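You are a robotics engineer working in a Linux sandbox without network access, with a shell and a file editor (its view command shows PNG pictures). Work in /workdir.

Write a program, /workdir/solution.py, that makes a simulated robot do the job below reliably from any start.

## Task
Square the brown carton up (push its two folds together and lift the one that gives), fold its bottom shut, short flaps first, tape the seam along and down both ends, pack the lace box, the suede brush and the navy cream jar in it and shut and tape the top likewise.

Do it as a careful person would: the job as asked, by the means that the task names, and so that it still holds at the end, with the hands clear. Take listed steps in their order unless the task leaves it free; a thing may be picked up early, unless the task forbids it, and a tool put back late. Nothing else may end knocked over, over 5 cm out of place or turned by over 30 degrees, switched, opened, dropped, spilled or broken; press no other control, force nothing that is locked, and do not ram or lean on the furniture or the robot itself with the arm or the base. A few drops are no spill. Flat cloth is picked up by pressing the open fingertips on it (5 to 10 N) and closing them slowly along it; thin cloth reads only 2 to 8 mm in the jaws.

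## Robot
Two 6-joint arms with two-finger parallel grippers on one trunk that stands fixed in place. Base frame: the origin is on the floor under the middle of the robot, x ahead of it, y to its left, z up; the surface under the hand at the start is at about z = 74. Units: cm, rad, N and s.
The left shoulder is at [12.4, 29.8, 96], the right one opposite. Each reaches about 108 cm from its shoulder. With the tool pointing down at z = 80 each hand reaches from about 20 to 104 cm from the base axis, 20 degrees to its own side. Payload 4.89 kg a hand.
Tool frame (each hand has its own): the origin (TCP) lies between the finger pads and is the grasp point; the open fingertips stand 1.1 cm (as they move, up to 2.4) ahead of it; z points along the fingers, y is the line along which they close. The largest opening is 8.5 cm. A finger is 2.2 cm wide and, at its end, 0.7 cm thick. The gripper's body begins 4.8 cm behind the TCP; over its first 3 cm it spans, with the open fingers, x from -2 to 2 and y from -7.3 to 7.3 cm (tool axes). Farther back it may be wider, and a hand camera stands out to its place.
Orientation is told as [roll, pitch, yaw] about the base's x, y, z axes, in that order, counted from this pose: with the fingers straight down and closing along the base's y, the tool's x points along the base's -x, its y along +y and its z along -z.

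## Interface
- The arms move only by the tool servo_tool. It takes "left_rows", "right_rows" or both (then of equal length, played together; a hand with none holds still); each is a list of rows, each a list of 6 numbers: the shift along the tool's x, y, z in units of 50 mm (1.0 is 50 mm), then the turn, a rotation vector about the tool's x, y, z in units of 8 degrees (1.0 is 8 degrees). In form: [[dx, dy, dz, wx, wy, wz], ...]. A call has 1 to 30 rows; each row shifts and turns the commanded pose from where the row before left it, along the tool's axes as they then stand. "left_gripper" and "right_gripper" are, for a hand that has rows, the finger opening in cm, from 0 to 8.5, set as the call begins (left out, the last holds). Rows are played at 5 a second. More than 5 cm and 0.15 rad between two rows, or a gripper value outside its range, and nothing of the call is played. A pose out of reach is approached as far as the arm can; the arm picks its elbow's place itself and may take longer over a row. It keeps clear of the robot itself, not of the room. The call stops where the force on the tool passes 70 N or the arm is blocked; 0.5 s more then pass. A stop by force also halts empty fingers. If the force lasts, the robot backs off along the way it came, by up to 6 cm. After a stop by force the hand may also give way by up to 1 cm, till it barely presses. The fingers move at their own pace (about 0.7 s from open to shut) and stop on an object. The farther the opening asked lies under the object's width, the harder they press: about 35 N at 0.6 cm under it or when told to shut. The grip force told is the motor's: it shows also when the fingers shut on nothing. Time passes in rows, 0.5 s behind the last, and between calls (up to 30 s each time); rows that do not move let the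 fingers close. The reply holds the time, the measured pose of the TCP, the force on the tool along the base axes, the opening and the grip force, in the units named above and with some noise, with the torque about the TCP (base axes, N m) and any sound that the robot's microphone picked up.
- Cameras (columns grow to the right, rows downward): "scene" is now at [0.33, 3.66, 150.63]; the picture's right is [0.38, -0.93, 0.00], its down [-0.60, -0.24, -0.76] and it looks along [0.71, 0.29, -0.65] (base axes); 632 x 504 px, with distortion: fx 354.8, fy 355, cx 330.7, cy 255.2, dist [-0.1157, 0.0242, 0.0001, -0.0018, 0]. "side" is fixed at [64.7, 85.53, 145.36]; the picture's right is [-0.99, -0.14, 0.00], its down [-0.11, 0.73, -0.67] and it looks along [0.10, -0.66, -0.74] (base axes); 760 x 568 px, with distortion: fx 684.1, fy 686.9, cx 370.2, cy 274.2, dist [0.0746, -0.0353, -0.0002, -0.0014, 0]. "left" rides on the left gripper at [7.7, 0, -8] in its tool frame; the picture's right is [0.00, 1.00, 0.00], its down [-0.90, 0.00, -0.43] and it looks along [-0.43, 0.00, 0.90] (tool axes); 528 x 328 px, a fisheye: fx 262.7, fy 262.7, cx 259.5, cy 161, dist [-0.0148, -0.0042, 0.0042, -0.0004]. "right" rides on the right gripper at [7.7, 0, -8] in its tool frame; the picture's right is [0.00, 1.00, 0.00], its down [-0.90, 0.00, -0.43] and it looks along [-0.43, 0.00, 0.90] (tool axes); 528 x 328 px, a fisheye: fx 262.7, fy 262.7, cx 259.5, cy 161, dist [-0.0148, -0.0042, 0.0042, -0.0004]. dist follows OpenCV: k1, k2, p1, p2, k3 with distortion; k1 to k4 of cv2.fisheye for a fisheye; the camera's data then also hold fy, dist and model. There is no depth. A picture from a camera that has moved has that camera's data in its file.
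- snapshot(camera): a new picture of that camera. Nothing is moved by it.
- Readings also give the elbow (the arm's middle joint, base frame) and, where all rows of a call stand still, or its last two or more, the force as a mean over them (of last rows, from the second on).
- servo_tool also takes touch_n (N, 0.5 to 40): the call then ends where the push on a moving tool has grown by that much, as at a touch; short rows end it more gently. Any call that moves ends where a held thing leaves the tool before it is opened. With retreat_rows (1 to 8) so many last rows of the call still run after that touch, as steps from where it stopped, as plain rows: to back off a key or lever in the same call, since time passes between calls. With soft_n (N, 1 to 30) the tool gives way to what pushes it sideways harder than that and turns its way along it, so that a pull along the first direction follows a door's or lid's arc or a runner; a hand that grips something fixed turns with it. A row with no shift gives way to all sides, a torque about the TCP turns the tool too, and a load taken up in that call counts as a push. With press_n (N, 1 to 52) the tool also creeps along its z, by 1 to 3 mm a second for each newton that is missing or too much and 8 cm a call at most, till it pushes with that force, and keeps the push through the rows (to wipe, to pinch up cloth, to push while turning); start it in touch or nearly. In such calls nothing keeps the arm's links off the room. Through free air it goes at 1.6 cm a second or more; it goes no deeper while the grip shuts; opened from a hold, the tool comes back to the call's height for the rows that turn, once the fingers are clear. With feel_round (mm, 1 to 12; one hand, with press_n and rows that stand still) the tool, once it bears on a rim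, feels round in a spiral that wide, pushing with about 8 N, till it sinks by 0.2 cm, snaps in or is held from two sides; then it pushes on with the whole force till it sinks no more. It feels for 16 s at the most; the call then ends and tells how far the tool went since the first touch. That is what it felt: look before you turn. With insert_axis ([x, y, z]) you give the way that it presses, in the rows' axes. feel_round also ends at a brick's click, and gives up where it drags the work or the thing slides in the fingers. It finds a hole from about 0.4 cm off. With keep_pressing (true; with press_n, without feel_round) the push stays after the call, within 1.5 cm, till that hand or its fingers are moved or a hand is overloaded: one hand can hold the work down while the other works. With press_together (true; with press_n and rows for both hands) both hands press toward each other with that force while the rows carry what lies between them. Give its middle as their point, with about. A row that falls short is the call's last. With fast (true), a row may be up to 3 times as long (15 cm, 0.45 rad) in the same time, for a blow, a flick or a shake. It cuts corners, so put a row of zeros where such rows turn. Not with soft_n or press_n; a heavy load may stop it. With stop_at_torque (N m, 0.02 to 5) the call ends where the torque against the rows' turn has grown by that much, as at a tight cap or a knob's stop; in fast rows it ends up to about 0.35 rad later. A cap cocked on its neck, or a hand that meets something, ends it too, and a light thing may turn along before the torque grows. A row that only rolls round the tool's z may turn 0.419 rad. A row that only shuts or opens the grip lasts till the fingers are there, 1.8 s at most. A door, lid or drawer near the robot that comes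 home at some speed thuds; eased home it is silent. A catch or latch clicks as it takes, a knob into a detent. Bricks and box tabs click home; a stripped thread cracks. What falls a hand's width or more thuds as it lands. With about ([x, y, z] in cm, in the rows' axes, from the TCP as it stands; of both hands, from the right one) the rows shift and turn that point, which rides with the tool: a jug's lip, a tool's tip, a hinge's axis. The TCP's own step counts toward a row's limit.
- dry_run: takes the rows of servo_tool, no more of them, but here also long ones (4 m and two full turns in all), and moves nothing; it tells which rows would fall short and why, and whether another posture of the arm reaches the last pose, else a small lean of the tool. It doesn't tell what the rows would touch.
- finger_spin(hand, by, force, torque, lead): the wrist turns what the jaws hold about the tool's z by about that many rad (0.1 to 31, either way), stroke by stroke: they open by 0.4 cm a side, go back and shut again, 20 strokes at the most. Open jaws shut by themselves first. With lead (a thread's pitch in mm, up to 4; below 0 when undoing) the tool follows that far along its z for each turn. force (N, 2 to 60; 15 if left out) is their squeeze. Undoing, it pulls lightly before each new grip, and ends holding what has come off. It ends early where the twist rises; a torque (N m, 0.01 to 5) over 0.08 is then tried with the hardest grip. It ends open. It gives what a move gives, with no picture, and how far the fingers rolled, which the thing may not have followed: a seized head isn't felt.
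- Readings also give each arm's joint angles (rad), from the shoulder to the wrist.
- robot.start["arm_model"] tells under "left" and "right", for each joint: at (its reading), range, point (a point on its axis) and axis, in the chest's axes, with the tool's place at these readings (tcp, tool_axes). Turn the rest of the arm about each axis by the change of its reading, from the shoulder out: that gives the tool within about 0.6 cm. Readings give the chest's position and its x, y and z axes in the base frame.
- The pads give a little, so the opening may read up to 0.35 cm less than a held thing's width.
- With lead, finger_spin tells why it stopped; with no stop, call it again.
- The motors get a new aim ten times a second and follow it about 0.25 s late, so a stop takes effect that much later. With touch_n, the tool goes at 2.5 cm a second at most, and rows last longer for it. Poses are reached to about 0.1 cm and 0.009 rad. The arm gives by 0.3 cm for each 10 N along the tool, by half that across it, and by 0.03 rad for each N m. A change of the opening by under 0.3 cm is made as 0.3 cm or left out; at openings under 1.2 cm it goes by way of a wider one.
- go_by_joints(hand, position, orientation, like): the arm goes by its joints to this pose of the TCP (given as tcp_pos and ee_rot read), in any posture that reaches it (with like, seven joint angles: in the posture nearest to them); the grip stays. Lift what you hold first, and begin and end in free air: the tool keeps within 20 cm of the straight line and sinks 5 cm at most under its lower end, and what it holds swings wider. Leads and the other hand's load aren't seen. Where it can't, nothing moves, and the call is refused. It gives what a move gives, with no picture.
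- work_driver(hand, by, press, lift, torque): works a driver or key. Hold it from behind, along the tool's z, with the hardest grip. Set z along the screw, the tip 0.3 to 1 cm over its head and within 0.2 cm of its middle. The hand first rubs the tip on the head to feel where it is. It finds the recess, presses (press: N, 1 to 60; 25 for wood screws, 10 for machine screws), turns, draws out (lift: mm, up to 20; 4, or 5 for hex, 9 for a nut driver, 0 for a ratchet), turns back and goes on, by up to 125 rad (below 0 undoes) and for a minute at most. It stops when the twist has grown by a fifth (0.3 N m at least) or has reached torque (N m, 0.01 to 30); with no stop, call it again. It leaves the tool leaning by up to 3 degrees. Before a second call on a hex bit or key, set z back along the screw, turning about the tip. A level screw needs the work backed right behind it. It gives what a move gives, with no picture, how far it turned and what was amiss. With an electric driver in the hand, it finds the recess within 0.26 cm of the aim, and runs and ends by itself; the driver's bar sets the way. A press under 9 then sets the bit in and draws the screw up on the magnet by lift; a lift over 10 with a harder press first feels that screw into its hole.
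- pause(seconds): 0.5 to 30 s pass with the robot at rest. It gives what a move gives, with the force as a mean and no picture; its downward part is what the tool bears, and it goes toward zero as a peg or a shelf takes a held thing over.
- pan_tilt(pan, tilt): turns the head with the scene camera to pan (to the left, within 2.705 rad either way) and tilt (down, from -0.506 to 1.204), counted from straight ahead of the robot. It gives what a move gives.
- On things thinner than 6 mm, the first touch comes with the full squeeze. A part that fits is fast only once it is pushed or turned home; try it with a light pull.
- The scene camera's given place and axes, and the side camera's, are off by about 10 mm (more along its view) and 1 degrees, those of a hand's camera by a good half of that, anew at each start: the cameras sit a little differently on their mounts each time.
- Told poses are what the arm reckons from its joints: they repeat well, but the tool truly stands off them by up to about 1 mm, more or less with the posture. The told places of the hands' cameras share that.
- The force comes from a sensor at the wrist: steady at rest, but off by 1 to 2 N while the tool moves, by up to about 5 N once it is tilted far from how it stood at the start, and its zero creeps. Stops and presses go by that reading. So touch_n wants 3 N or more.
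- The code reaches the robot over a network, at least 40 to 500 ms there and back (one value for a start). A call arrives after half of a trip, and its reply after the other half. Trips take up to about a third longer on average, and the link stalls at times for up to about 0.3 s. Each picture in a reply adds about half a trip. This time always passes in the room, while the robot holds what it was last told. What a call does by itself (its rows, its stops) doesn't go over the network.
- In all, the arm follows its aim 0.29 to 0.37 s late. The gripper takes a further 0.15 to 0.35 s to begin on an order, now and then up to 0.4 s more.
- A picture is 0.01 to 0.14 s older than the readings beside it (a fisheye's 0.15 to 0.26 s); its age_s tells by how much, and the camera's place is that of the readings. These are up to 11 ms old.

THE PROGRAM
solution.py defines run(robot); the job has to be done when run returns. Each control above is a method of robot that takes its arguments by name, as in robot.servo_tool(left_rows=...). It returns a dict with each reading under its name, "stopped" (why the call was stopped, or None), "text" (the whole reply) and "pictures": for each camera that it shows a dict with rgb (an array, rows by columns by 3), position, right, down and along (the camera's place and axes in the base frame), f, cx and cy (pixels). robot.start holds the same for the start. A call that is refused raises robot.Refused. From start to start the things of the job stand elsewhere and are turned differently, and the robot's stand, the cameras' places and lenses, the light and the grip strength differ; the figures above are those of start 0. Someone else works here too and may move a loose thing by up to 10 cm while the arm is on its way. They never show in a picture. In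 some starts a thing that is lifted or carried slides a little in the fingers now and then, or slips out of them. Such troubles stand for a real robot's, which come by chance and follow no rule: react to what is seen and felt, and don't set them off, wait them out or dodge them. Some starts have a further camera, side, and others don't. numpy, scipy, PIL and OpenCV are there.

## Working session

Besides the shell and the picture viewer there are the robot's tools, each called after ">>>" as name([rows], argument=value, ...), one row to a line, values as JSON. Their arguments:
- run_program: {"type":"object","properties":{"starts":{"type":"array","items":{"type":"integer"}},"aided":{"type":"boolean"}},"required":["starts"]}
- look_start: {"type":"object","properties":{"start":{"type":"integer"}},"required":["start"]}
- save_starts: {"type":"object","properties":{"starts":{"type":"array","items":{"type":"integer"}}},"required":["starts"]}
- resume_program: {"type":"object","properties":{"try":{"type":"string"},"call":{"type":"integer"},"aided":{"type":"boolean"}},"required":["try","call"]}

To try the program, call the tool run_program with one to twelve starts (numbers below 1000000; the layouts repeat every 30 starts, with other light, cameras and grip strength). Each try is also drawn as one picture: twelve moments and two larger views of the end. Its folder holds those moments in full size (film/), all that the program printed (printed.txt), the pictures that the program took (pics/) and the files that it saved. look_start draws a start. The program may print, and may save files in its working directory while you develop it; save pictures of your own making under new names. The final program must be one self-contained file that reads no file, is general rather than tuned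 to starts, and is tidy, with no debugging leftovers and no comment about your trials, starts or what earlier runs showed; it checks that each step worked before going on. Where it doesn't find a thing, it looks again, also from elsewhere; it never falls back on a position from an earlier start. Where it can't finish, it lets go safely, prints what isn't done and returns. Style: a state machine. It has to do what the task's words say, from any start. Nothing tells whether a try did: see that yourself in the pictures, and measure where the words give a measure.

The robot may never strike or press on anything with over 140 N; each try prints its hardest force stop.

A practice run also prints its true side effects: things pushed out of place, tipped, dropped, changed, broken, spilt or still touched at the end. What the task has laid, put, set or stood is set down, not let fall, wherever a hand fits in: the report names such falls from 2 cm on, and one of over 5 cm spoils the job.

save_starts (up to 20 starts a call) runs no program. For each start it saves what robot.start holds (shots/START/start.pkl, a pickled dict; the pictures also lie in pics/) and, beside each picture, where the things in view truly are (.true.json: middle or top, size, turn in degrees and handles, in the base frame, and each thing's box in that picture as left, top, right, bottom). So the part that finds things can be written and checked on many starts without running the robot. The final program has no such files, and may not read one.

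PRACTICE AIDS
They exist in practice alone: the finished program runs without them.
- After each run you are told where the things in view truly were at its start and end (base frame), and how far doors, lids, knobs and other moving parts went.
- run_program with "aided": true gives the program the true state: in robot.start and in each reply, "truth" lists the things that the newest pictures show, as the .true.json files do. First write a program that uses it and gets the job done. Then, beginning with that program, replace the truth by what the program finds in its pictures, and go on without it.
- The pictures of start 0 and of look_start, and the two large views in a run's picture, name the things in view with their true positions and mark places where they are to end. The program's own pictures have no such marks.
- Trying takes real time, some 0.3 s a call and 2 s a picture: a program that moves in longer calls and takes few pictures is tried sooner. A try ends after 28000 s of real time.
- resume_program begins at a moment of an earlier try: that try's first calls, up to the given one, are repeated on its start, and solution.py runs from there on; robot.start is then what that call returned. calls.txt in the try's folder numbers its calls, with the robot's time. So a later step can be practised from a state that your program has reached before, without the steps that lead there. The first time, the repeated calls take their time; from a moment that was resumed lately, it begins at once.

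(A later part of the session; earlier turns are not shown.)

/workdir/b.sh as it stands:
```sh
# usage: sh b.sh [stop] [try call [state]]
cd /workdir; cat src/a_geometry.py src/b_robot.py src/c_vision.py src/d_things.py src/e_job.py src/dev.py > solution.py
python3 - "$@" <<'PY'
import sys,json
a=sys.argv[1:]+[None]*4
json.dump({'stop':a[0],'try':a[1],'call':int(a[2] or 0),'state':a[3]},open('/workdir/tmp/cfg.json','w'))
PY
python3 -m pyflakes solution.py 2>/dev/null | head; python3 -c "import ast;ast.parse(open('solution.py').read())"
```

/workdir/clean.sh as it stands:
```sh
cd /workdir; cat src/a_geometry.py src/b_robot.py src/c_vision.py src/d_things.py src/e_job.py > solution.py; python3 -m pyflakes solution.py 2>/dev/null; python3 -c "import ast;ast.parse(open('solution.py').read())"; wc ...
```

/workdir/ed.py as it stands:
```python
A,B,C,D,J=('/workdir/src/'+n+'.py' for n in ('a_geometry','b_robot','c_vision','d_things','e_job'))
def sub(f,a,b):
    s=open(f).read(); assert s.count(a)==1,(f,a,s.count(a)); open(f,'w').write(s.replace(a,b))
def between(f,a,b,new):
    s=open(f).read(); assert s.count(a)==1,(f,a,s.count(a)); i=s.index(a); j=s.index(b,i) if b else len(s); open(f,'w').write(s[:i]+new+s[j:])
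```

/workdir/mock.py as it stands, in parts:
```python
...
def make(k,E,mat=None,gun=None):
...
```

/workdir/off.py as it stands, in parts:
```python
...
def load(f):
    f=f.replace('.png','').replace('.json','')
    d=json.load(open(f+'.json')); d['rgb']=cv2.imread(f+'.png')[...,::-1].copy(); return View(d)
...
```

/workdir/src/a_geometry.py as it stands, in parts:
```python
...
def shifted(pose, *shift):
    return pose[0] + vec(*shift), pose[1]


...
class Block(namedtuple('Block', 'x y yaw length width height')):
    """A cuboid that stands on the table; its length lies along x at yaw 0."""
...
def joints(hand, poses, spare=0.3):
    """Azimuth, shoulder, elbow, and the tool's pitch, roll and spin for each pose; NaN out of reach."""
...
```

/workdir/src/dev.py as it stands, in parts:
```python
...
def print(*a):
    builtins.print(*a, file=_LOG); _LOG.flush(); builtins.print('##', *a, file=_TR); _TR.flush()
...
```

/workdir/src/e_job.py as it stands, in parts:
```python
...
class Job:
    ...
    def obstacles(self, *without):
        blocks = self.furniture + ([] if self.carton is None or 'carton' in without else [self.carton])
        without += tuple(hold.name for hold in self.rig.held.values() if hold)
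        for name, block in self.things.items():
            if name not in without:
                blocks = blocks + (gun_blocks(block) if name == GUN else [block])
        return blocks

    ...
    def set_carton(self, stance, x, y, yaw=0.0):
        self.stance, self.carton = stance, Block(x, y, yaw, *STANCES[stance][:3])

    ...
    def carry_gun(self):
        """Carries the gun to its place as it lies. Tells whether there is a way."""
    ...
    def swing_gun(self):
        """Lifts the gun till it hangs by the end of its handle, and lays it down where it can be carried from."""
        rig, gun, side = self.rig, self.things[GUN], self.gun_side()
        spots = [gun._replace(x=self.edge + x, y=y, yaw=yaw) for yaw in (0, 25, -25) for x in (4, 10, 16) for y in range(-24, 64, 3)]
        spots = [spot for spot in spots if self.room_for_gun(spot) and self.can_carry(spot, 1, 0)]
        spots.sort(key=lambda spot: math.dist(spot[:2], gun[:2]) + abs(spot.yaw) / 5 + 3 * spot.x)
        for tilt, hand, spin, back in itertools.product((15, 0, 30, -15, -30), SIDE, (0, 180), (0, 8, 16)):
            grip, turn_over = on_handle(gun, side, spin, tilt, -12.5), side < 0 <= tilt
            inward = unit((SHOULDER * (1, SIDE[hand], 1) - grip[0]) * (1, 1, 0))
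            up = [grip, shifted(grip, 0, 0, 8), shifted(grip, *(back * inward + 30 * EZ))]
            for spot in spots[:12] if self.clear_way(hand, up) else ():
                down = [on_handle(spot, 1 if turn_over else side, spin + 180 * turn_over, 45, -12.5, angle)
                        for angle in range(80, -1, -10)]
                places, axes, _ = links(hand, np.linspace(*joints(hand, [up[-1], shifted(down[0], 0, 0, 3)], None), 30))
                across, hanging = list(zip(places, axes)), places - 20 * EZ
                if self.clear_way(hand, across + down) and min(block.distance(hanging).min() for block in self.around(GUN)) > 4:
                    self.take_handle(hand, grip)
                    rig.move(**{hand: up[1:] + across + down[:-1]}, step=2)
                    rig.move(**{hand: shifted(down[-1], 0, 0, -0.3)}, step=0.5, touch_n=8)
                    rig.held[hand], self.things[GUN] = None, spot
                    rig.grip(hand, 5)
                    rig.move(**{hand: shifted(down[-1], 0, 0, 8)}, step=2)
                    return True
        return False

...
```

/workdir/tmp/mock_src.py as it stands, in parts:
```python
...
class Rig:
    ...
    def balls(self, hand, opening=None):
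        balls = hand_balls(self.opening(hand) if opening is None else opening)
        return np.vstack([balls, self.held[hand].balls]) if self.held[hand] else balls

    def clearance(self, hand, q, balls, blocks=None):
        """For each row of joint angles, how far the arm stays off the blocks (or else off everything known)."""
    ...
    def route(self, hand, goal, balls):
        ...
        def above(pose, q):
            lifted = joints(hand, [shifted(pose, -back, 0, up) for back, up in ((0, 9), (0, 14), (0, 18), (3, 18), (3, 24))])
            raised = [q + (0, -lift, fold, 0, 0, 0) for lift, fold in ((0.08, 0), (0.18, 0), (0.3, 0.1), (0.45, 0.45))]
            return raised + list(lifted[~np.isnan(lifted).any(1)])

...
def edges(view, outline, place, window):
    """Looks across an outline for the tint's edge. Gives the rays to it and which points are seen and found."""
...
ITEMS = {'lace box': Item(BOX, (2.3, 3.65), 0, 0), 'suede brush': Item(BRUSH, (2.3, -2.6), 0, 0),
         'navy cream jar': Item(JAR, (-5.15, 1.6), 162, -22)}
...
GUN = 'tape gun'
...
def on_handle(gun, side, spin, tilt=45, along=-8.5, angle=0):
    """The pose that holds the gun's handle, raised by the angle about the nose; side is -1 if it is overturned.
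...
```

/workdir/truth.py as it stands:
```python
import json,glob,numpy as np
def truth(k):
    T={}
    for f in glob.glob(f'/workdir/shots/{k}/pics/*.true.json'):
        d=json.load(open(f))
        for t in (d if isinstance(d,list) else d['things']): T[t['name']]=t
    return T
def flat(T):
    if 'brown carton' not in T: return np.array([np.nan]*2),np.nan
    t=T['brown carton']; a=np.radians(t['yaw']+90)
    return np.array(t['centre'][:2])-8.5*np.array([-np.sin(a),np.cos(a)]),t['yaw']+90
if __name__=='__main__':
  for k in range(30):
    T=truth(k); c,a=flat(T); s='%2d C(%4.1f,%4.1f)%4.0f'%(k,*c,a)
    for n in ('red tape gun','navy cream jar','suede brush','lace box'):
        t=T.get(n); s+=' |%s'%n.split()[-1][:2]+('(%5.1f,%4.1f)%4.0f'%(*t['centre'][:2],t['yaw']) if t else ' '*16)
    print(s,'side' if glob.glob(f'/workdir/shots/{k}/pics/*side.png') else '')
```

```bash
cd /workdir && cat tmp/x_drop.py; cat src/dev.py
```

```text
# ---- practice: lets the gun fall at chosen rows of its way
_work = work
def work(job, state):
    spy = job.rig.robot; plain = Spy.__getattr__(spy, 'servo_tool')
    seed = int(abs(spy.start['left_tcp_pos'][0] * 100 + spy.start['right_tcp_pos'][1] * 1000)) + SEED
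    rng = np.random.default_rng(seed); st = dict(left=DROPS, rows=None, at=0)
    def servo(**kw):
        hold = job.rig.held['left']
        if not (hold and hold.pose is None and st['left']):
            st['rows'] = None; return plain(**kw)
        if st['rows'] is None: st['rows'], st['at'] = 0, (ROWS[DROPS - st['left']] if ROWS else int(rng.integers(*SPAN)))
        n = len(kw.get('left_rows', []))
        if st['rows'] + n < st['at']:
            st['rows'] += n; return plain(**kw)
        k = max(1, st['at'] - st['rows']); st['left'] -= 1
        plain(left_rows=kw['left_rows'][:k]); plain(left_rows=[[0] * 6] * 8, left_gripper=7.0)
        rep = dict(plain(left_rows=[[0] * 6] * 8, left_gripper=0.0))
        r = spy.snapshot(camera='scene'); tr = r.get('truth') or []
        if isinstance(tr, dict): tr = tr.get('things', tr)
        cv2.imwrite('drop_%d.png' % spy.n, np.asarray(r['pictures']['scene']['rgb'])[..., ::-1])
        print('DROP', spy.n, 'row', st['at'], _f(rep['left_tcp_pos']), 'o', rep['left_opening'], [(t['centre'], t['yaw'], t.get('tilt')) for t in tr if 'gun' in t['name']])
        rep['stopped'] = 'stopped in row 1 (left hand): the held thing left the tool'
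        return rep
    spy.servo_tool = servo
    def found(name, f=job.find):
        b = f(name)
        if name == GUN and GUN in job.fallen: print('   gun', _f(b[:3]), job.gun_side())
        return b
    job.find = found
    for s in ('return_gun', 'take_gun', 'long_flaps'):
        def fresh(f=getattr(job, s), s=s):
            if s == 'long_flaps': job.visits['return_gun'] = 0
            return f()
        setattr(job, s, fresh)
    _work(job, state)


# ================= dev hooks
import builtins, pickle, os, sys, json, time, traceback
_LOG = open('log.txt', 'w'); _TR = open('trace.txt', 'w')
def print(*a):
    builtins.print(*a, file=_LOG); _LOG.flush(); builtins.print('##', *a, file=_TR); _TR.flush()
def note(*a):
    builtins.print('   #', *a, file=_TR); _TR.flush()
np.set_printoptions(precision=2, suppress=True, linewidth=200)
STATES = globals().get('STATES') or 'survey align gather square stand short_flaps long_flaps take_gun tape return_gun inspect lay_over set_upright pack finish'.split()
CFG = json.load(open('/workdir/tmp/cfg.json'))
def _f(v, n=1): return '(' + ','.join('%.*f' % (n, x) for x in v) + ')'
class Spy:
    def __init__(s, robot, n=0):
        s.r = robot; s.start = robot.start; s.Refused = robot.Refused; s.n = n; s.last = robot.start; s.truth = {}; s.shots = open('shots.pkl', 'wb'); s.state = ''
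    def brief(s):
        out = []
        for k, t in s.truth.items():
            if 'now' in t: out.append(''.join(w[0] for w in k.split()[2:]) + '%.0f' % t['now'])
        return ' '.join(sorted(out))
    def __getattr__(s, name):
        f = getattr(s.r, name)
        def call(**kw):
            st = [fr for fr in traceback.extract_stack()[:-1] if fr.name not in ('play', 'move', 'work', 'run', 'wrapped') and 'solution' in fr.filename]
            who = '>'.join('%s:%d' % (fr.name, fr.lineno) for fr in st[-3:])
            rep = f(**kw); s.n += 1
            tr = rep.get('truth')
            if tr:
                if isinstance(tr, dict): tr = tr.get('things', tr)
                for t in tr: s.truth[t['name']] = t
            if name == 'snapshot':
                h = kw['camera']; p = dict(rep['pictures'][h]); p['rgb'] = cv2.imencode('.png', np.asarray(p['rgb']))[1]
                pickle.dump(dict(pic=p, hand=h, n=s.n, truth=tr, state=s.state, who=who, **({'p': s.last[h + '_tcp_pos'], 'rot': s.last[h + '_ee_rot'], 'o': s.last[h + '_opening']} if h in SIDE else {})), s.shots); s.shots.flush()
                builtins.print(s.n, who, 'PIC', h, s.brief(), *['%s%s%.0f/%s' % (t['name'].split()[-1], _f(t.get('centre', t.get('top'))), t['yaw'], t.get('tilt', '')) for t in tr or [] if t['name'] in (*ITEMS, 'red tape gun', 'brown carton inside')], file=_TR)
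            else:
                s.last = rep
                hs = [h for h in SIDE if h + '_rows' in kw]; hs += [h for h in SIDE if h not in hs and np.linalg.norm(rep[h + '_contact_force']) > 4]
                txt = ' '.join('%s%s F%s o%.1f' % (h[0].upper(), _f(rep[h + '_tcp_pos']), _f(rep[h + '_contact_force']), rep[h + '_opening']) for h in hs)
                extra = [l for l in rep['text'].split('\n') if 'heard' in l or 'as far as' in l or 'left the' in l]
                builtins.print(s.n, 't%.0f' % rep.get('clock', 0), who, len(kw.get(hs[0] + '_rows', [])) if hs else name, txt, ('STOP ' + str(rep['stopped'])[:70]) if rep['stopped'] else '', *extra, file=_TR)
            _TR.flush()
            return rep
        return call
def _dump(job, state, spy):
    d = {k: v for k, v in job.__dict__.items() if k not in ('rig', 'view', 'gun_view', 'latest') and not callable(v)}
    def plain(v):
        if isinstance(v, Block): return ('Block', tuple(v))
        if isinstance(v, dict) and not isinstance(v, Counter): return {k: plain(x) for k, x in v.items()}
        if isinstance(v, list): return [plain(x) for x in v]
        if isinstance(v, tuple) and hasattr(v, '_fields'): return (type(v).__name__, tuple(map(plain, v)))
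        return v
    pickle.dump((state, plain(d), job.rig.aim, plain(job.rig.held), {k: v for k, v in spy.last.items() if k not in ('pictures', 'truth')}), open('job_%d.pkl' % spy.n, 'wb'))
def _load(v):
    if isinstance(v, tuple) and len(v) == 2 and isinstance(v[0], str) and v[0] in globals() and isinstance(v[1], tuple): return globals()[v[0]](*map(_load, v[1]))
    if isinstance(v, dict) and not isinstance(v, Counter): return {k: _load(x) for k, x in v.items()}
    if isinstance(v, list): return [_load(x) for x in v]
    return v
class _Stop(Exception): pass
def run(robot):
    resumed = bool(CFG['try']) and robot.start['clock'] > 0
    spy = Spy(robot, CFG['call'] if resumed else 0)
    state = 'survey'
    if resumed:
        state, d, aim, load, last = pickle.load(open('/workdir/runs/%s/job_%d.pkl' % (CFG['try'], CFG['call']), 'rb'))
        spy.start = spy.last = last
    job = Job(spy)
    if resumed:
        job.__dict__.update(_load(d)); job.lies = {n: GUN_LIE if n == GUN else ITEMS[n].lies[0] for n in job.things}; job.rig.held = _load(load); job.rig.aim = aim; state = CFG.get('state') or state
    for name in STATES:
        def wrapped(fn=getattr(job, name), name=name):
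            _dump(job, name, spy); spy.state = name
            print('[%d t%.0f cpu%.0f] %s' % (spy.n, spy.last.get('clock', 0), time.process_time(), name), job.stance, _f(job.carton[:3]) if job.carton else '', spy.brief())
            if name + ':' + job.end == CFG.get('stop') or name == CFG.get('stop'): raise _Stop
            return fn()
        setattr(job, name, wrapped)
    try:
        work(job, state)
    except _Stop:
        pass
    except Exception:
        print(traceback.format_exc())
    print('[%d t%.0f] end' % (spy.n, spy.last.get('clock', 0)), spy.brief())
```

```bash
cd /workdir && cat > tmp/mg2.py <<'EOF'
import sys; sys.argv=['x']; __name__='m'
exec(open('/workdir/mock.py').read())
ES=pickle.load(open('/workdir/tmp/edges.pkl','rb'))
k=0;E,mat=ES[k]
m,job=make(k,E,mat); job.set_carton('bottom shut',*job.station); job.carton=job.carton._replace(height=24.7)
for n,p in zip(ITEMS,((25,10,90),(34,5,0),(7,-2,0))): job.things[n]=job.things[n]._replace(x=E+p[0],y=p[1],yaw=p[2])
job.gun_home=job.things[GUN]; job.things[GUN]=Block(63,-12,0,*FALLEN_GUN[0].size); job.lies[GUN]=FALLEN_GUN[0]
job.fallen.add(GUN)
try: job.carry_gun()
except Trouble as e: print(e)
rig=job.rig
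p=rig.aim['left']; print(p[0], joints('left',[p],None))
for back,up in ((0,9),(0,14),(0,18),(3,18),(3,24),(0,24),(-4,22),(8,22)):
    q=joints('left',[shifted(p,-back,0,up)]); print(back,up,q, None if np.isnan(q).any() else rig.clearance('left',q,rig.balls('left')))
g=shifted(on_handle(job.gun_home,1,0),0,0,10); print(g[0], joints('left',[g],None))
for back,up in ((0,9),(0,14),(0,18),(3,18),(3,24)):
    q=joints('left',[shifted(g,-back,0,up)]); print(back,up,q, None if np.isnan(q).any() else rig.clearance('left',q,rig.balls('left')))
EOF
python3 tmp/mg2.py; grep -n "def joints" -A32 src/a_geometry.py
```

```text
the left hand finds no clear way to [75. 56. 87.]
[ 54.5 -13.8  86.9] [[-0.8  0.7  1.7 -0.6  0.6  0.7]]
0 9 [[-0.8  0.6  1.7 -0.6  0.6  0.7]] [6.5]
0 14 [[-0.8  0.5  1.6 -0.6  0.6  0.7]] [4.8]
0 18 [[-0.8  0.5  1.6 -0.6  0.6  0.7]] [3.8]
3 18 [[-0.9  0.4  1.6 -0.6  0.6  0.7]] [3.2]
3 24 [[-0.9  0.4  1.5 -0.6  0.6  0.7]] [3.3]
0 24 [[-0.8  0.4  1.5 -0.6  0.6  0.7]] [4.1]
-4 22 [[-0.8  0.5  1.4 -0.6  0.5  0.6]] [6.]
8 22 [[-1.   0.3  1.6 -0.5  0.6  0.8]] [4.]
[74.6 56.5 86.9] [[ 0.5  0.6  2.  -0.8 -0.2 -0.2]]
0 9 [[ 0.5  0.4  2.  -0.8 -0.2 -0.2]] [1.7]
0 14 [[ 0.5  0.3  1.9 -0.8 -0.2 -0.2]] [1.7]
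0 18 [[ 0.5  0.3  1.9 -0.8 -0.2 -0.2]] [1.7]
3 18 [[ 0.5  0.2  2.  -0.8 -0.2 -0.2]] [4.7]
3 24 [[ 0.5  0.1  1.9 -0.8 -0.2 -0.2]] [6.1]
106:def joints(hand, poses, spare=0.3):
107-    """Azimuth, shoulder, elbow, and the tool's pitch, roll and spin for each pose; NaN out of reach."""
108-    side = SIDE[hand]
109-    axes = np.array([pose[1] for pose in poses])
110-    wrist = np.array([pose[0] for pose in poses]) - TOOL * axes[:, :, 2] - SHOULDER * (1, side, 1)
111-    radius = np.maximum(np.hypot(wrist[:, 0], wrist[:, 1]), WRIST_OFFSET)
112-    azimuth = np.arctan2(wrist[:, 1], wrist[:, 0]) + side * np.arcsin(WRIST_OFFSET / radius)
113-    m = Rotation.from_rotvec(-azimuth[:, None] * EZ).as_matrix() @ axes @ DOWN
114-    pitch, spin = np.arctan2(m[:, 0, 2], m[:, 2, 2]), np.arctan2(m[:, 1, 0], m[:, 1, 1])
115-    roll = -np.arcsin(np.clip(m[:, 1, 2], -1, 1))
116-    out = np.sqrt(radius ** 2 - WRIST_OFFSET ** 2) - WRIST * np.cos(pitch)
117-    up = wrist[:, 2] + WRIST * np.sin(pitch)
118-    span = np.hypot(out, up)
119-    elbow = np.arccos(np.clip((span ** 2 - UPPER_ARM ** 2 - FOREARM ** 2) / (2 * UPPER_ARM * FOREARM), -1, 1))
120-    shoulder = np.arctan2(out, up) - np.arctan2(FOREARM * np.sin(elbow), UPPER_ARM + FOREARM * np.cos(elbow))
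121-    q = np.column_stack([azimuth, shoulder, elbow, pitch, roll, spin])
122-    if spare is not None:
123-        q[(span > UPPER_ARM + FOREARM - spare) | (elbow > 2.7) | (shoulder + elbow - pitch > 4.7)
124-          | (np.abs(roll) > 1.37) | (np.abs(spin) > 3.02)] = np.nan
125-    return q
126-
127-
128-def reachable(hand, poses, spare=0.3):
129-    return not np.isnan(joints(hand, poses, spare)).any()
130-
131-
132-def links(hand, q):
133-    """For rows of joint angles: the TCP, the tool's axes and a chain of points along the arm."""
134-    side = SIDE[hand]
135-    out = np.column_stack([np.cos(q[:, 0]), np.sin(q[:, 0]), np.zeros(len(q))])
136-    inward = -side * np.cross(EZ, out)
137-
138-    def along(angle):
```

```bash
cd /workdir && cat >> tmp/mg2.py <<'EOF'
a=joints('left',[shifted(p,-3,0,24)])[0]; b=joints('left',[shifted(g,-3,0,24)])[0]
q=np.linspace(a,b,15); print(rig.clearance('left',q,rig.balls('left')))
for blk in job.obstacles(): print(blk, rig.clearance('left',q,rig.balls('left'),[blk]).min())
print(rig.aim['right'][0])
s=joints('left',[p])[0]; e=joints('left',[g])[0]
print(rig.clearance('left',np.linspace(s,a,8),rig.balls('left')), rig.clearance('left',np.linspace(b,e,8),rig.balls('left')))
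EOF
python3 tmp/mg2.py | tail -16
```

```text
0 18 [[ 0.5  0.3  1.9 -0.8 -0.2 -0.2]] [1.7]
3 18 [[ 0.5  0.2  2.  -0.8 -0.2 -0.2]] [4.7]
3 24 [[ 0.5  0.1  1.9 -0.8 -0.2 -0.2]] [6.1]
[ 3.3  8.2 13.8 13.4 10.3  7.7  5.6  3.9  2.8  2.1  2.   2.3  3.2  4.4  6.1]
Block(x=130.85, y=-16.5, yaw=0.0, length=58.3, width=147.0, height=32) 1.9628120453358058
Block(x=128.85, y=-46.0, yaw=0.0, length=62.3, width=88.0, height=22) 12.871796410931953
Block(x=82.2, y=-46.75, yaw=0.0, length=23.0, width=86.5, height=4.5) 27.07417756558457
Block(x=109.35, y=-62.5, yaw=0.0, length=101.3, width=55.0, height=14) 26.639089659838334
Block(x=55.0, y=123.0, yaw=0.0, length=210, width=54.0, height=150) 29.020231698004533
Block(x=54.2, y=120.0, yaw=0.0, length=15.0, width=60.0, height=33) 27.14231011314339
Block(x=np.float64(69.2), y=np.float64(32.0), yaw=0.0, length=17.6, width=24.6, height=24.7) 7.352030070607888
Block(x=83.7, y=10, yaw=90, length=8.5, width=4.2, height=2.6) 28.41496436439466
Block(x=92.7, y=5, yaw=0, length=10.0, width=3.6, height=4.0) 26.68155887696177
Block(x=65.7, y=-2, yaw=0, length=4.8, width=4.8, height=4.2) 28.658132393433018
[ 46. -32. 106.]
[5.6 8.  6.8 5.  3.9 2.8 2.7 3.3] [6.1 3.7 2.7 2.1 1.7 1.5 1.5 1.7]
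```

```bash
cd /workdir && cat > tmp/e1102.py <<'EOF'
from ed import *
sub(B, "((0, 9), (0, 14), (0, 18), (3, 18), (3, 24))", "((0, 9), (0, 14), (0, 18), (3, 18), (6, 24))")
EOF
PYTHONPATH=. python3 tmp/e1102.py && sh clean.sh && (for k in 0 7; do CS=0589ab K=$k python3 tmp/mg.py > tmp/mg_$k.txt 2>&1 & done; wait; cat tmp/mg_0.txt tmp/mg_7.txt)
```

```text
 1725 11105 91221 solution.py
0 58.7 (24, -16, 72, 0) r swing (63,-15,0) l TROUBLE the left hand finds no clear way to [75. 56. 87.] 7s 
0 58.7 (17, -9, 93, 2) toppl (68,-9,93) r swing (63,-12,0) l carry (83,60,10) OK 8s 
0 58.7 (10, -5, 200, 0) r swing (63,-12,0) l carry (83,60,10) OK 7s 
0 58.7 (16, -18, 158, 1) r swing (63,-15,0) l TROUBLE the left hand finds no clear way to [75. 56. 87.] 5s 
0 58.7 (24, -7, 105, 0) r swing (63,-12,0) l carry (83,60,10) OK 6s 
0 58.7 (18, -8, 128, 1) r swing (63,-12,0) l carry (83,60,10) OK 7s 
7 68.7 (24, -16, 72, 0) r swing (73,-15,0) l carry (93,58,10) OK 7s 
7 68.7 (17, -9, 93, 2) toppl (78,-9,93) r swing (73,-12,0) l carry (93,58,10) OK 6s 
7 68.7 (10, -5, 200, 0) r swing (73,-12,0) l carry (93,58,10) OK 6s 
7 68.7 (16, -18, 158, 1) r swing (73,-18,0) l TROUBLE the left hand finds no clear way to [85. 55. 87.] 9s 
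7 68.7 (24, -7, 105, 0) TROUBLE there is no way to bring the tape gun back 2s 
7 68.7 (18, -8, 128, 1) r swing (73,-12,0) l carry (93,58,10) OK 5s 
```

```bash
cd /workdir && cat > tmp/e1103.py <<'EOF'
from ed import *
sub(J, "for x in (4, 10, 16) for y in range(-24, 64, 3)]", "for x in (4, 10, 16) for y in range(-12, 64, 3)]")
EOF
PYTHONPATH=. python3 tmp/e1103.py && sh clean.sh && (for k in 0 7; do CS=019a K=$k python3 tmp/mg.py > tmp/mg_$k.txt 2>&1 & done; wait; cat tmp/mg_0.txt tmp/mg_7.txt); ls runs | tail -30; for d in runs/053*; do echo $d; grep DROP $d/log.txt | head -2; done
```

```text
 1725 11105 91221 solution.py
0 58.7 (24, -16, 72, 0) r swing (63,-12,0) l carry (83,60,10) OK 7s 
0 58.7 (24, -16, 72, 1) r swing (63,-12,0) l carry (83,60,10) OK 5s 
0 58.7 (16, -18, 158, 1) r swing (63,-12,0) l carry (83,60,10) OK 6s 
0 58.7 (24, -7, 105, 0) r swing (63,-12,0) l carry (83,60,10) OK 5s 
7 68.7 (24, -16, 72, 0) r swing (73,-12,0) l carry (93,58,10) OK 6s 
7 68.7 (24, -16, 72, 1) r swing (73,-12,0) l carry (93,58,10) OK 5s 
7 68.7 (16, -18, 158, 1) r swing (73,-12,0) l carry (93,58,10) OK 4s 
7 68.7 (24, -7, 105, 0) TROUBLE there is no way to bring the tape gun back 1s 
050_start17
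050_start24
050_start25
050_start26
050_start27
050_start28
050_start4
050_start5
050_start6
050_start8
051_start7
052_start0
052_start10
052_start17
052_start2
052_start20
052_start22
052_start25
052_start3
052_start7
052_start9
053_start0
053_start10
053_start20
053_start22
053_start3
053_start6
053_start7
054_start6
055_start6
runs/053_start0
DROP 137 row 34 (75.8,68.6,112.8) o 0.0 []
runs/053_start10
DROP 143 row 117 (76.5,5.1,110.9) o 0.0 []
runs/053_start20
DROP 175 row 122 (75.4,5.8,110.1) o 0.0 []
runs/053_start22
DROP 171 row 105 (76.3,5.0,107.6) o 0.0 []
runs/053_start3
DROP 143 row 111 (75.5,5.2,107.8) o 0.0 []
runs/053_start6
DROP 151 row 94 (70.7,5.2,107.6) o 0.0 []
runs/053_start7
DROP 171 row 111 (82.1,0.4,110.0) o 0.0 []
```

```bash
cd /workdir && cp -r src old/src_056 && (python3 mock.py 0,7,20 > tmp/mk1.txt 2>&1 & python3 mock.py 2,25,9 > tmp/mk2.txt 2>&1; wait; cut -c1-220 tmp/mk1.txt tmp/mk2.txt); sh b.sh
```

```text
0 E 58.7 st [69.2 32. ] ali ali rel(jar)[85.2 14.   0. ][1s] rel(box)-[0s] pul(box)[90.2 20.8 95. ][2s] squ sta sho lon tak tap ret ins lay set pac pac pac pac sho lon tak tap ret ins fin calls 238 rows 2533 16s
      tape gun left bottom square:1210 -0.7
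      tape gun left bottom square:1212 -0.7
      tape gun left bottom square:1229 -0.6
      carton right bottom square:1234 -2.4
      carton right bottom square:1235 -1.7
      carton left bottom short_flaps:1319 -3.5
      carton right bottom short_flaps:1319 -4.2
      carton left bottom short_flaps:1321 -2.9
      carton right bottom short_flaps:1321 -3.5
      carton left bottom long_flaps:1352 -0.6
      carton left bottom long_flaps:1353 -0.8
      carton right bottom long_flaps:1353 -3.6
      carton left top pack:1646>set_in:1623>put:1182 -10.0
      carton left top pack:1646>set_in:1623>put:1186>grip:254 -10.0
      carton left top pack:1646>set_in:1623>put:1187 -8.2
      carton left top short_flaps:1319 -3.5
      carton right top short_flaps:1319 -4.2
      carton left top short_flaps:1321 -2.9
      carton right top short_flaps:1321 -3.5
      carton left top long_flaps:1352 -0.6
      carton left top long_flaps:1353 -0.8
      carton right top long_flaps:1353 -3.6
7 E 68.7 st [79.2 22.4] ali ali rel(jar)[98.2 24.   0. ][1s] rel(brush)[75.7 -6.  60. ][1s] rel(box)-[0s] pul(box)[  95.4    7.5 -177. ][2s] rel(box)[93.7 38.  90. ][3s] squ sta sho lon tak tap ret ins lay set pac pac pa
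      furn2 left bottom gather:1140>relocate:1080>put:1182 0.2
      furn2 left bottom gather:1140>relocate:1080>put:1186>grip:254 0.2
      carton right bottom square:1229 -0.7
      carton right bottom square:1234 -2.4
      carton right bottom square:1235 -1.7
      carton left bottom short_flaps:1319 -3.5
      carton right bottom short_flaps:1319 -4.2
      carton left bottom short_flaps:1321 -2.9
      carton right bottom short_flaps:1321 -3.5
      carton left bottom long_flaps:1352 -0.6
      carton left bottom long_flaps:1353 -0.8
      carton right bottom long_flaps:1353 -3.6
      carton left top pack:1646>set_in:1623>put:1182 -10.0
      carton left top pack:1646>set_in:1623>put:1186>grip:254 -10.0
      carton left top pack:1646>set_in:1623>put:1187 -8.2
      carton left top short_flaps:1319 -3.5
      carton right top short_flaps:1319 -4.2
      carton left top short_flaps:1321 -2.9
      carton right top short_flaps:1321 -3.5
      carton left top long_flaps:1352 -0.6
      carton left top long_flaps:1353 -0.8
      carton right top long_flaps:1353 -3.6
20 E 63.7 st [74.2 27.7] ali ali rel(jar)[79.7  4.   0. ][1s] rel(brush)[70.7 -2.  90. ][1s] rel(box)[88.7  6.  90. ][1s] squ sta sho lon tak tap ret ins lay set pac pac pac pac sho lon tak tap ret ins fin calls 252 rows
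      tape gun left bottom square:1210 -0.7
      tape gun left bottom square:1212 -0.6
      tape gun left bottom square:1229 -0.5
      carton right bottom square:1234 -2.4
      carton right bottom square:1235 -1.7
      carton left bottom short_flaps:1319 -3.5
      carton right bottom short_flaps:1319 -4.2
      carton left bottom short_flaps:1321 -2.9
      carton right bottom short_flaps:1321 -3.5
      carton left bottom long_flaps:1352 -0.6
      carton left bottom long_flaps:1353 -0.8
      carton right bottom long_flaps:1353 -3.6
      carton left top pack:1646>set_in:1623>put:1182 -10.0
      carton left top pack:1646>set_in:1623>put:1186>grip:254 -10.0
      carton left top pack:1646>set_in:1623>put:1187 -8.2
      carton left top short_flaps:1319 -3.5
      carton right top short_flaps:1319 -4.2
      carton left top short_flaps:1321 -2.9
      carton right top short_flaps:1321 -3.5
      carton left top long_flaps:1352 -0.6
      carton left top long_flaps:1353 -0.8
      carton right top long_flaps:1353 -3.6
2 E 63.7 st [74.2 27.7] ali ali rel(jar)[70.7 -2.   0. ][1s] rel(brush)[82.7  0.   0. ][0s] rel(box)-[0s] pul(box)[ 90.2   4.1 -88. ][2s] rel(box)[88.7 10.  90. ][1s] squ sta sho lon tak tap ret ins lay set pac pac pac p
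      carton right bottom square:1234 -2.4
      carton right bottom square:1235 -1.7
      carton left bottom short_flaps:1319 -3.5
      carton right bottom short_flaps:1319 -4.2
      carton left bottom short_flaps:1321 -2.9
      carton right bottom short_flaps:1321 -3.5
      carton left bottom long_flaps:1352 -0.6
      carton left bottom long_flaps:1353 -0.8
      carton right bottom long_flaps:1353 -3.6
      carton left top pack:1646>set_in:1623>put:1182 -10.0
      carton left top pack:1646>set_in:1623>put:1186>grip:254 -10.0
      carton left top pack:1646>set_in:1623>put:1187 -8.2
      carton left top short_flaps:1319 -3.5
      carton right top short_flaps:1319 -4.2
      carton left top short_flaps:1321 -2.9
      carton right top short_flaps:1321 -3.5
      carton left top long_flaps:1352 -0.6
      carton left top long_flaps:1353 -0.8
      carton right top long_flaps:1353 -3.6
25 E 63.7 st [74.2 27.7] ali rel(jar)[99.2 36.   0. ][1s] ali ali rel(box)-[0s] pul(box)[90.7 10.  73. ][2s] squ sta sho lon tak tap ret ins lay set pac pac pac pac sho lon tak tap ret ins fin calls 243 rows 2669 17s
      carton right bottom square:1234 -2.4
      carton right bottom square:1235 -1.7
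      carton left bottom short_flaps:1319 -3.5
      carton right bottom short_flaps:1319 -4.2
      carton left bottom short_flaps:1321 -2.9
      carton right bottom short_flaps:1321 -3.5
      carton left bottom long_flaps:1352 -0.6
      carton left bottom long_flaps:1353 -0.8
      carton right bottom long_flaps:1353 -3.6
      carton left top pack:1646>set_in:1623>put:1182 -10.0
      carton left top pack:1646>set_in:1623>put:1186>grip:254 -10.0
      carton left top pack:1646>set_in:1623>put:1187 -8.2
      carton left top short_flaps:1319 -3.5
      carton right top short_flaps:1319 -4.2
      carton left top short_flaps:1321 -2.9
      carton right top short_flaps:1321 -3.5
      carton left top long_flaps:1352 -0.6
      carton left top long_flaps:1353 -0.8
      carton right top long_flaps:1353 -3.6
9 E 68.7 st [79.2 22.4] ali ali rel(jar)[98.2 24.   0. ][2s] rel(brush)[75.7 -6.  60. ][1s] rel(box)[93.7 38.  90. ][3s] squ sta sho lon tak tap ret ins lay set pac pac pac pac sho lon tak tap ret ins fin calls 260 rows 
      furn2 left bottom gather:1140>relocate:1080>put:1182 0.0
      furn2 left bottom gather:1140>relocate:1080>put:1186>grip:254 0.0
      carton right bottom square:1229 -1.7
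      carton right bottom square:1234 -2.4
      carton right bottom square:1235 -1.7
      carton left bottom short_flaps:1319 -3.5
      carton right bottom short_flaps:1319 -4.2
      carton left bottom short_flaps:1321 -2.9
      carton right bottom short_flaps:1321 -3.5
      carton left bottom long_flaps:1352 -0.6
      carton left bottom long_flaps:1353 -0.8
      carton right bottom long_flaps:1353 -3.6
      carton left top pack:1646>set_in:1623>put:1182 -10.0
      carton left top pack:1646>set_in:1623>put:1186>grip:254 -10.0
      carton left top pack:1646>set_in:1623>put:1187 -8.2
      carton left top short_flaps:1319 -3.5
      carton right top short_flaps:1319 -4.2
      carton left top short_flaps:1321 -2.9
      carton right top short_flaps:1321 -3.5
      carton left top long_flaps:1352 -0.6
      carton left top long_flaps:1353 -0.8
      carton right top long_flaps:1353 -3.6
```

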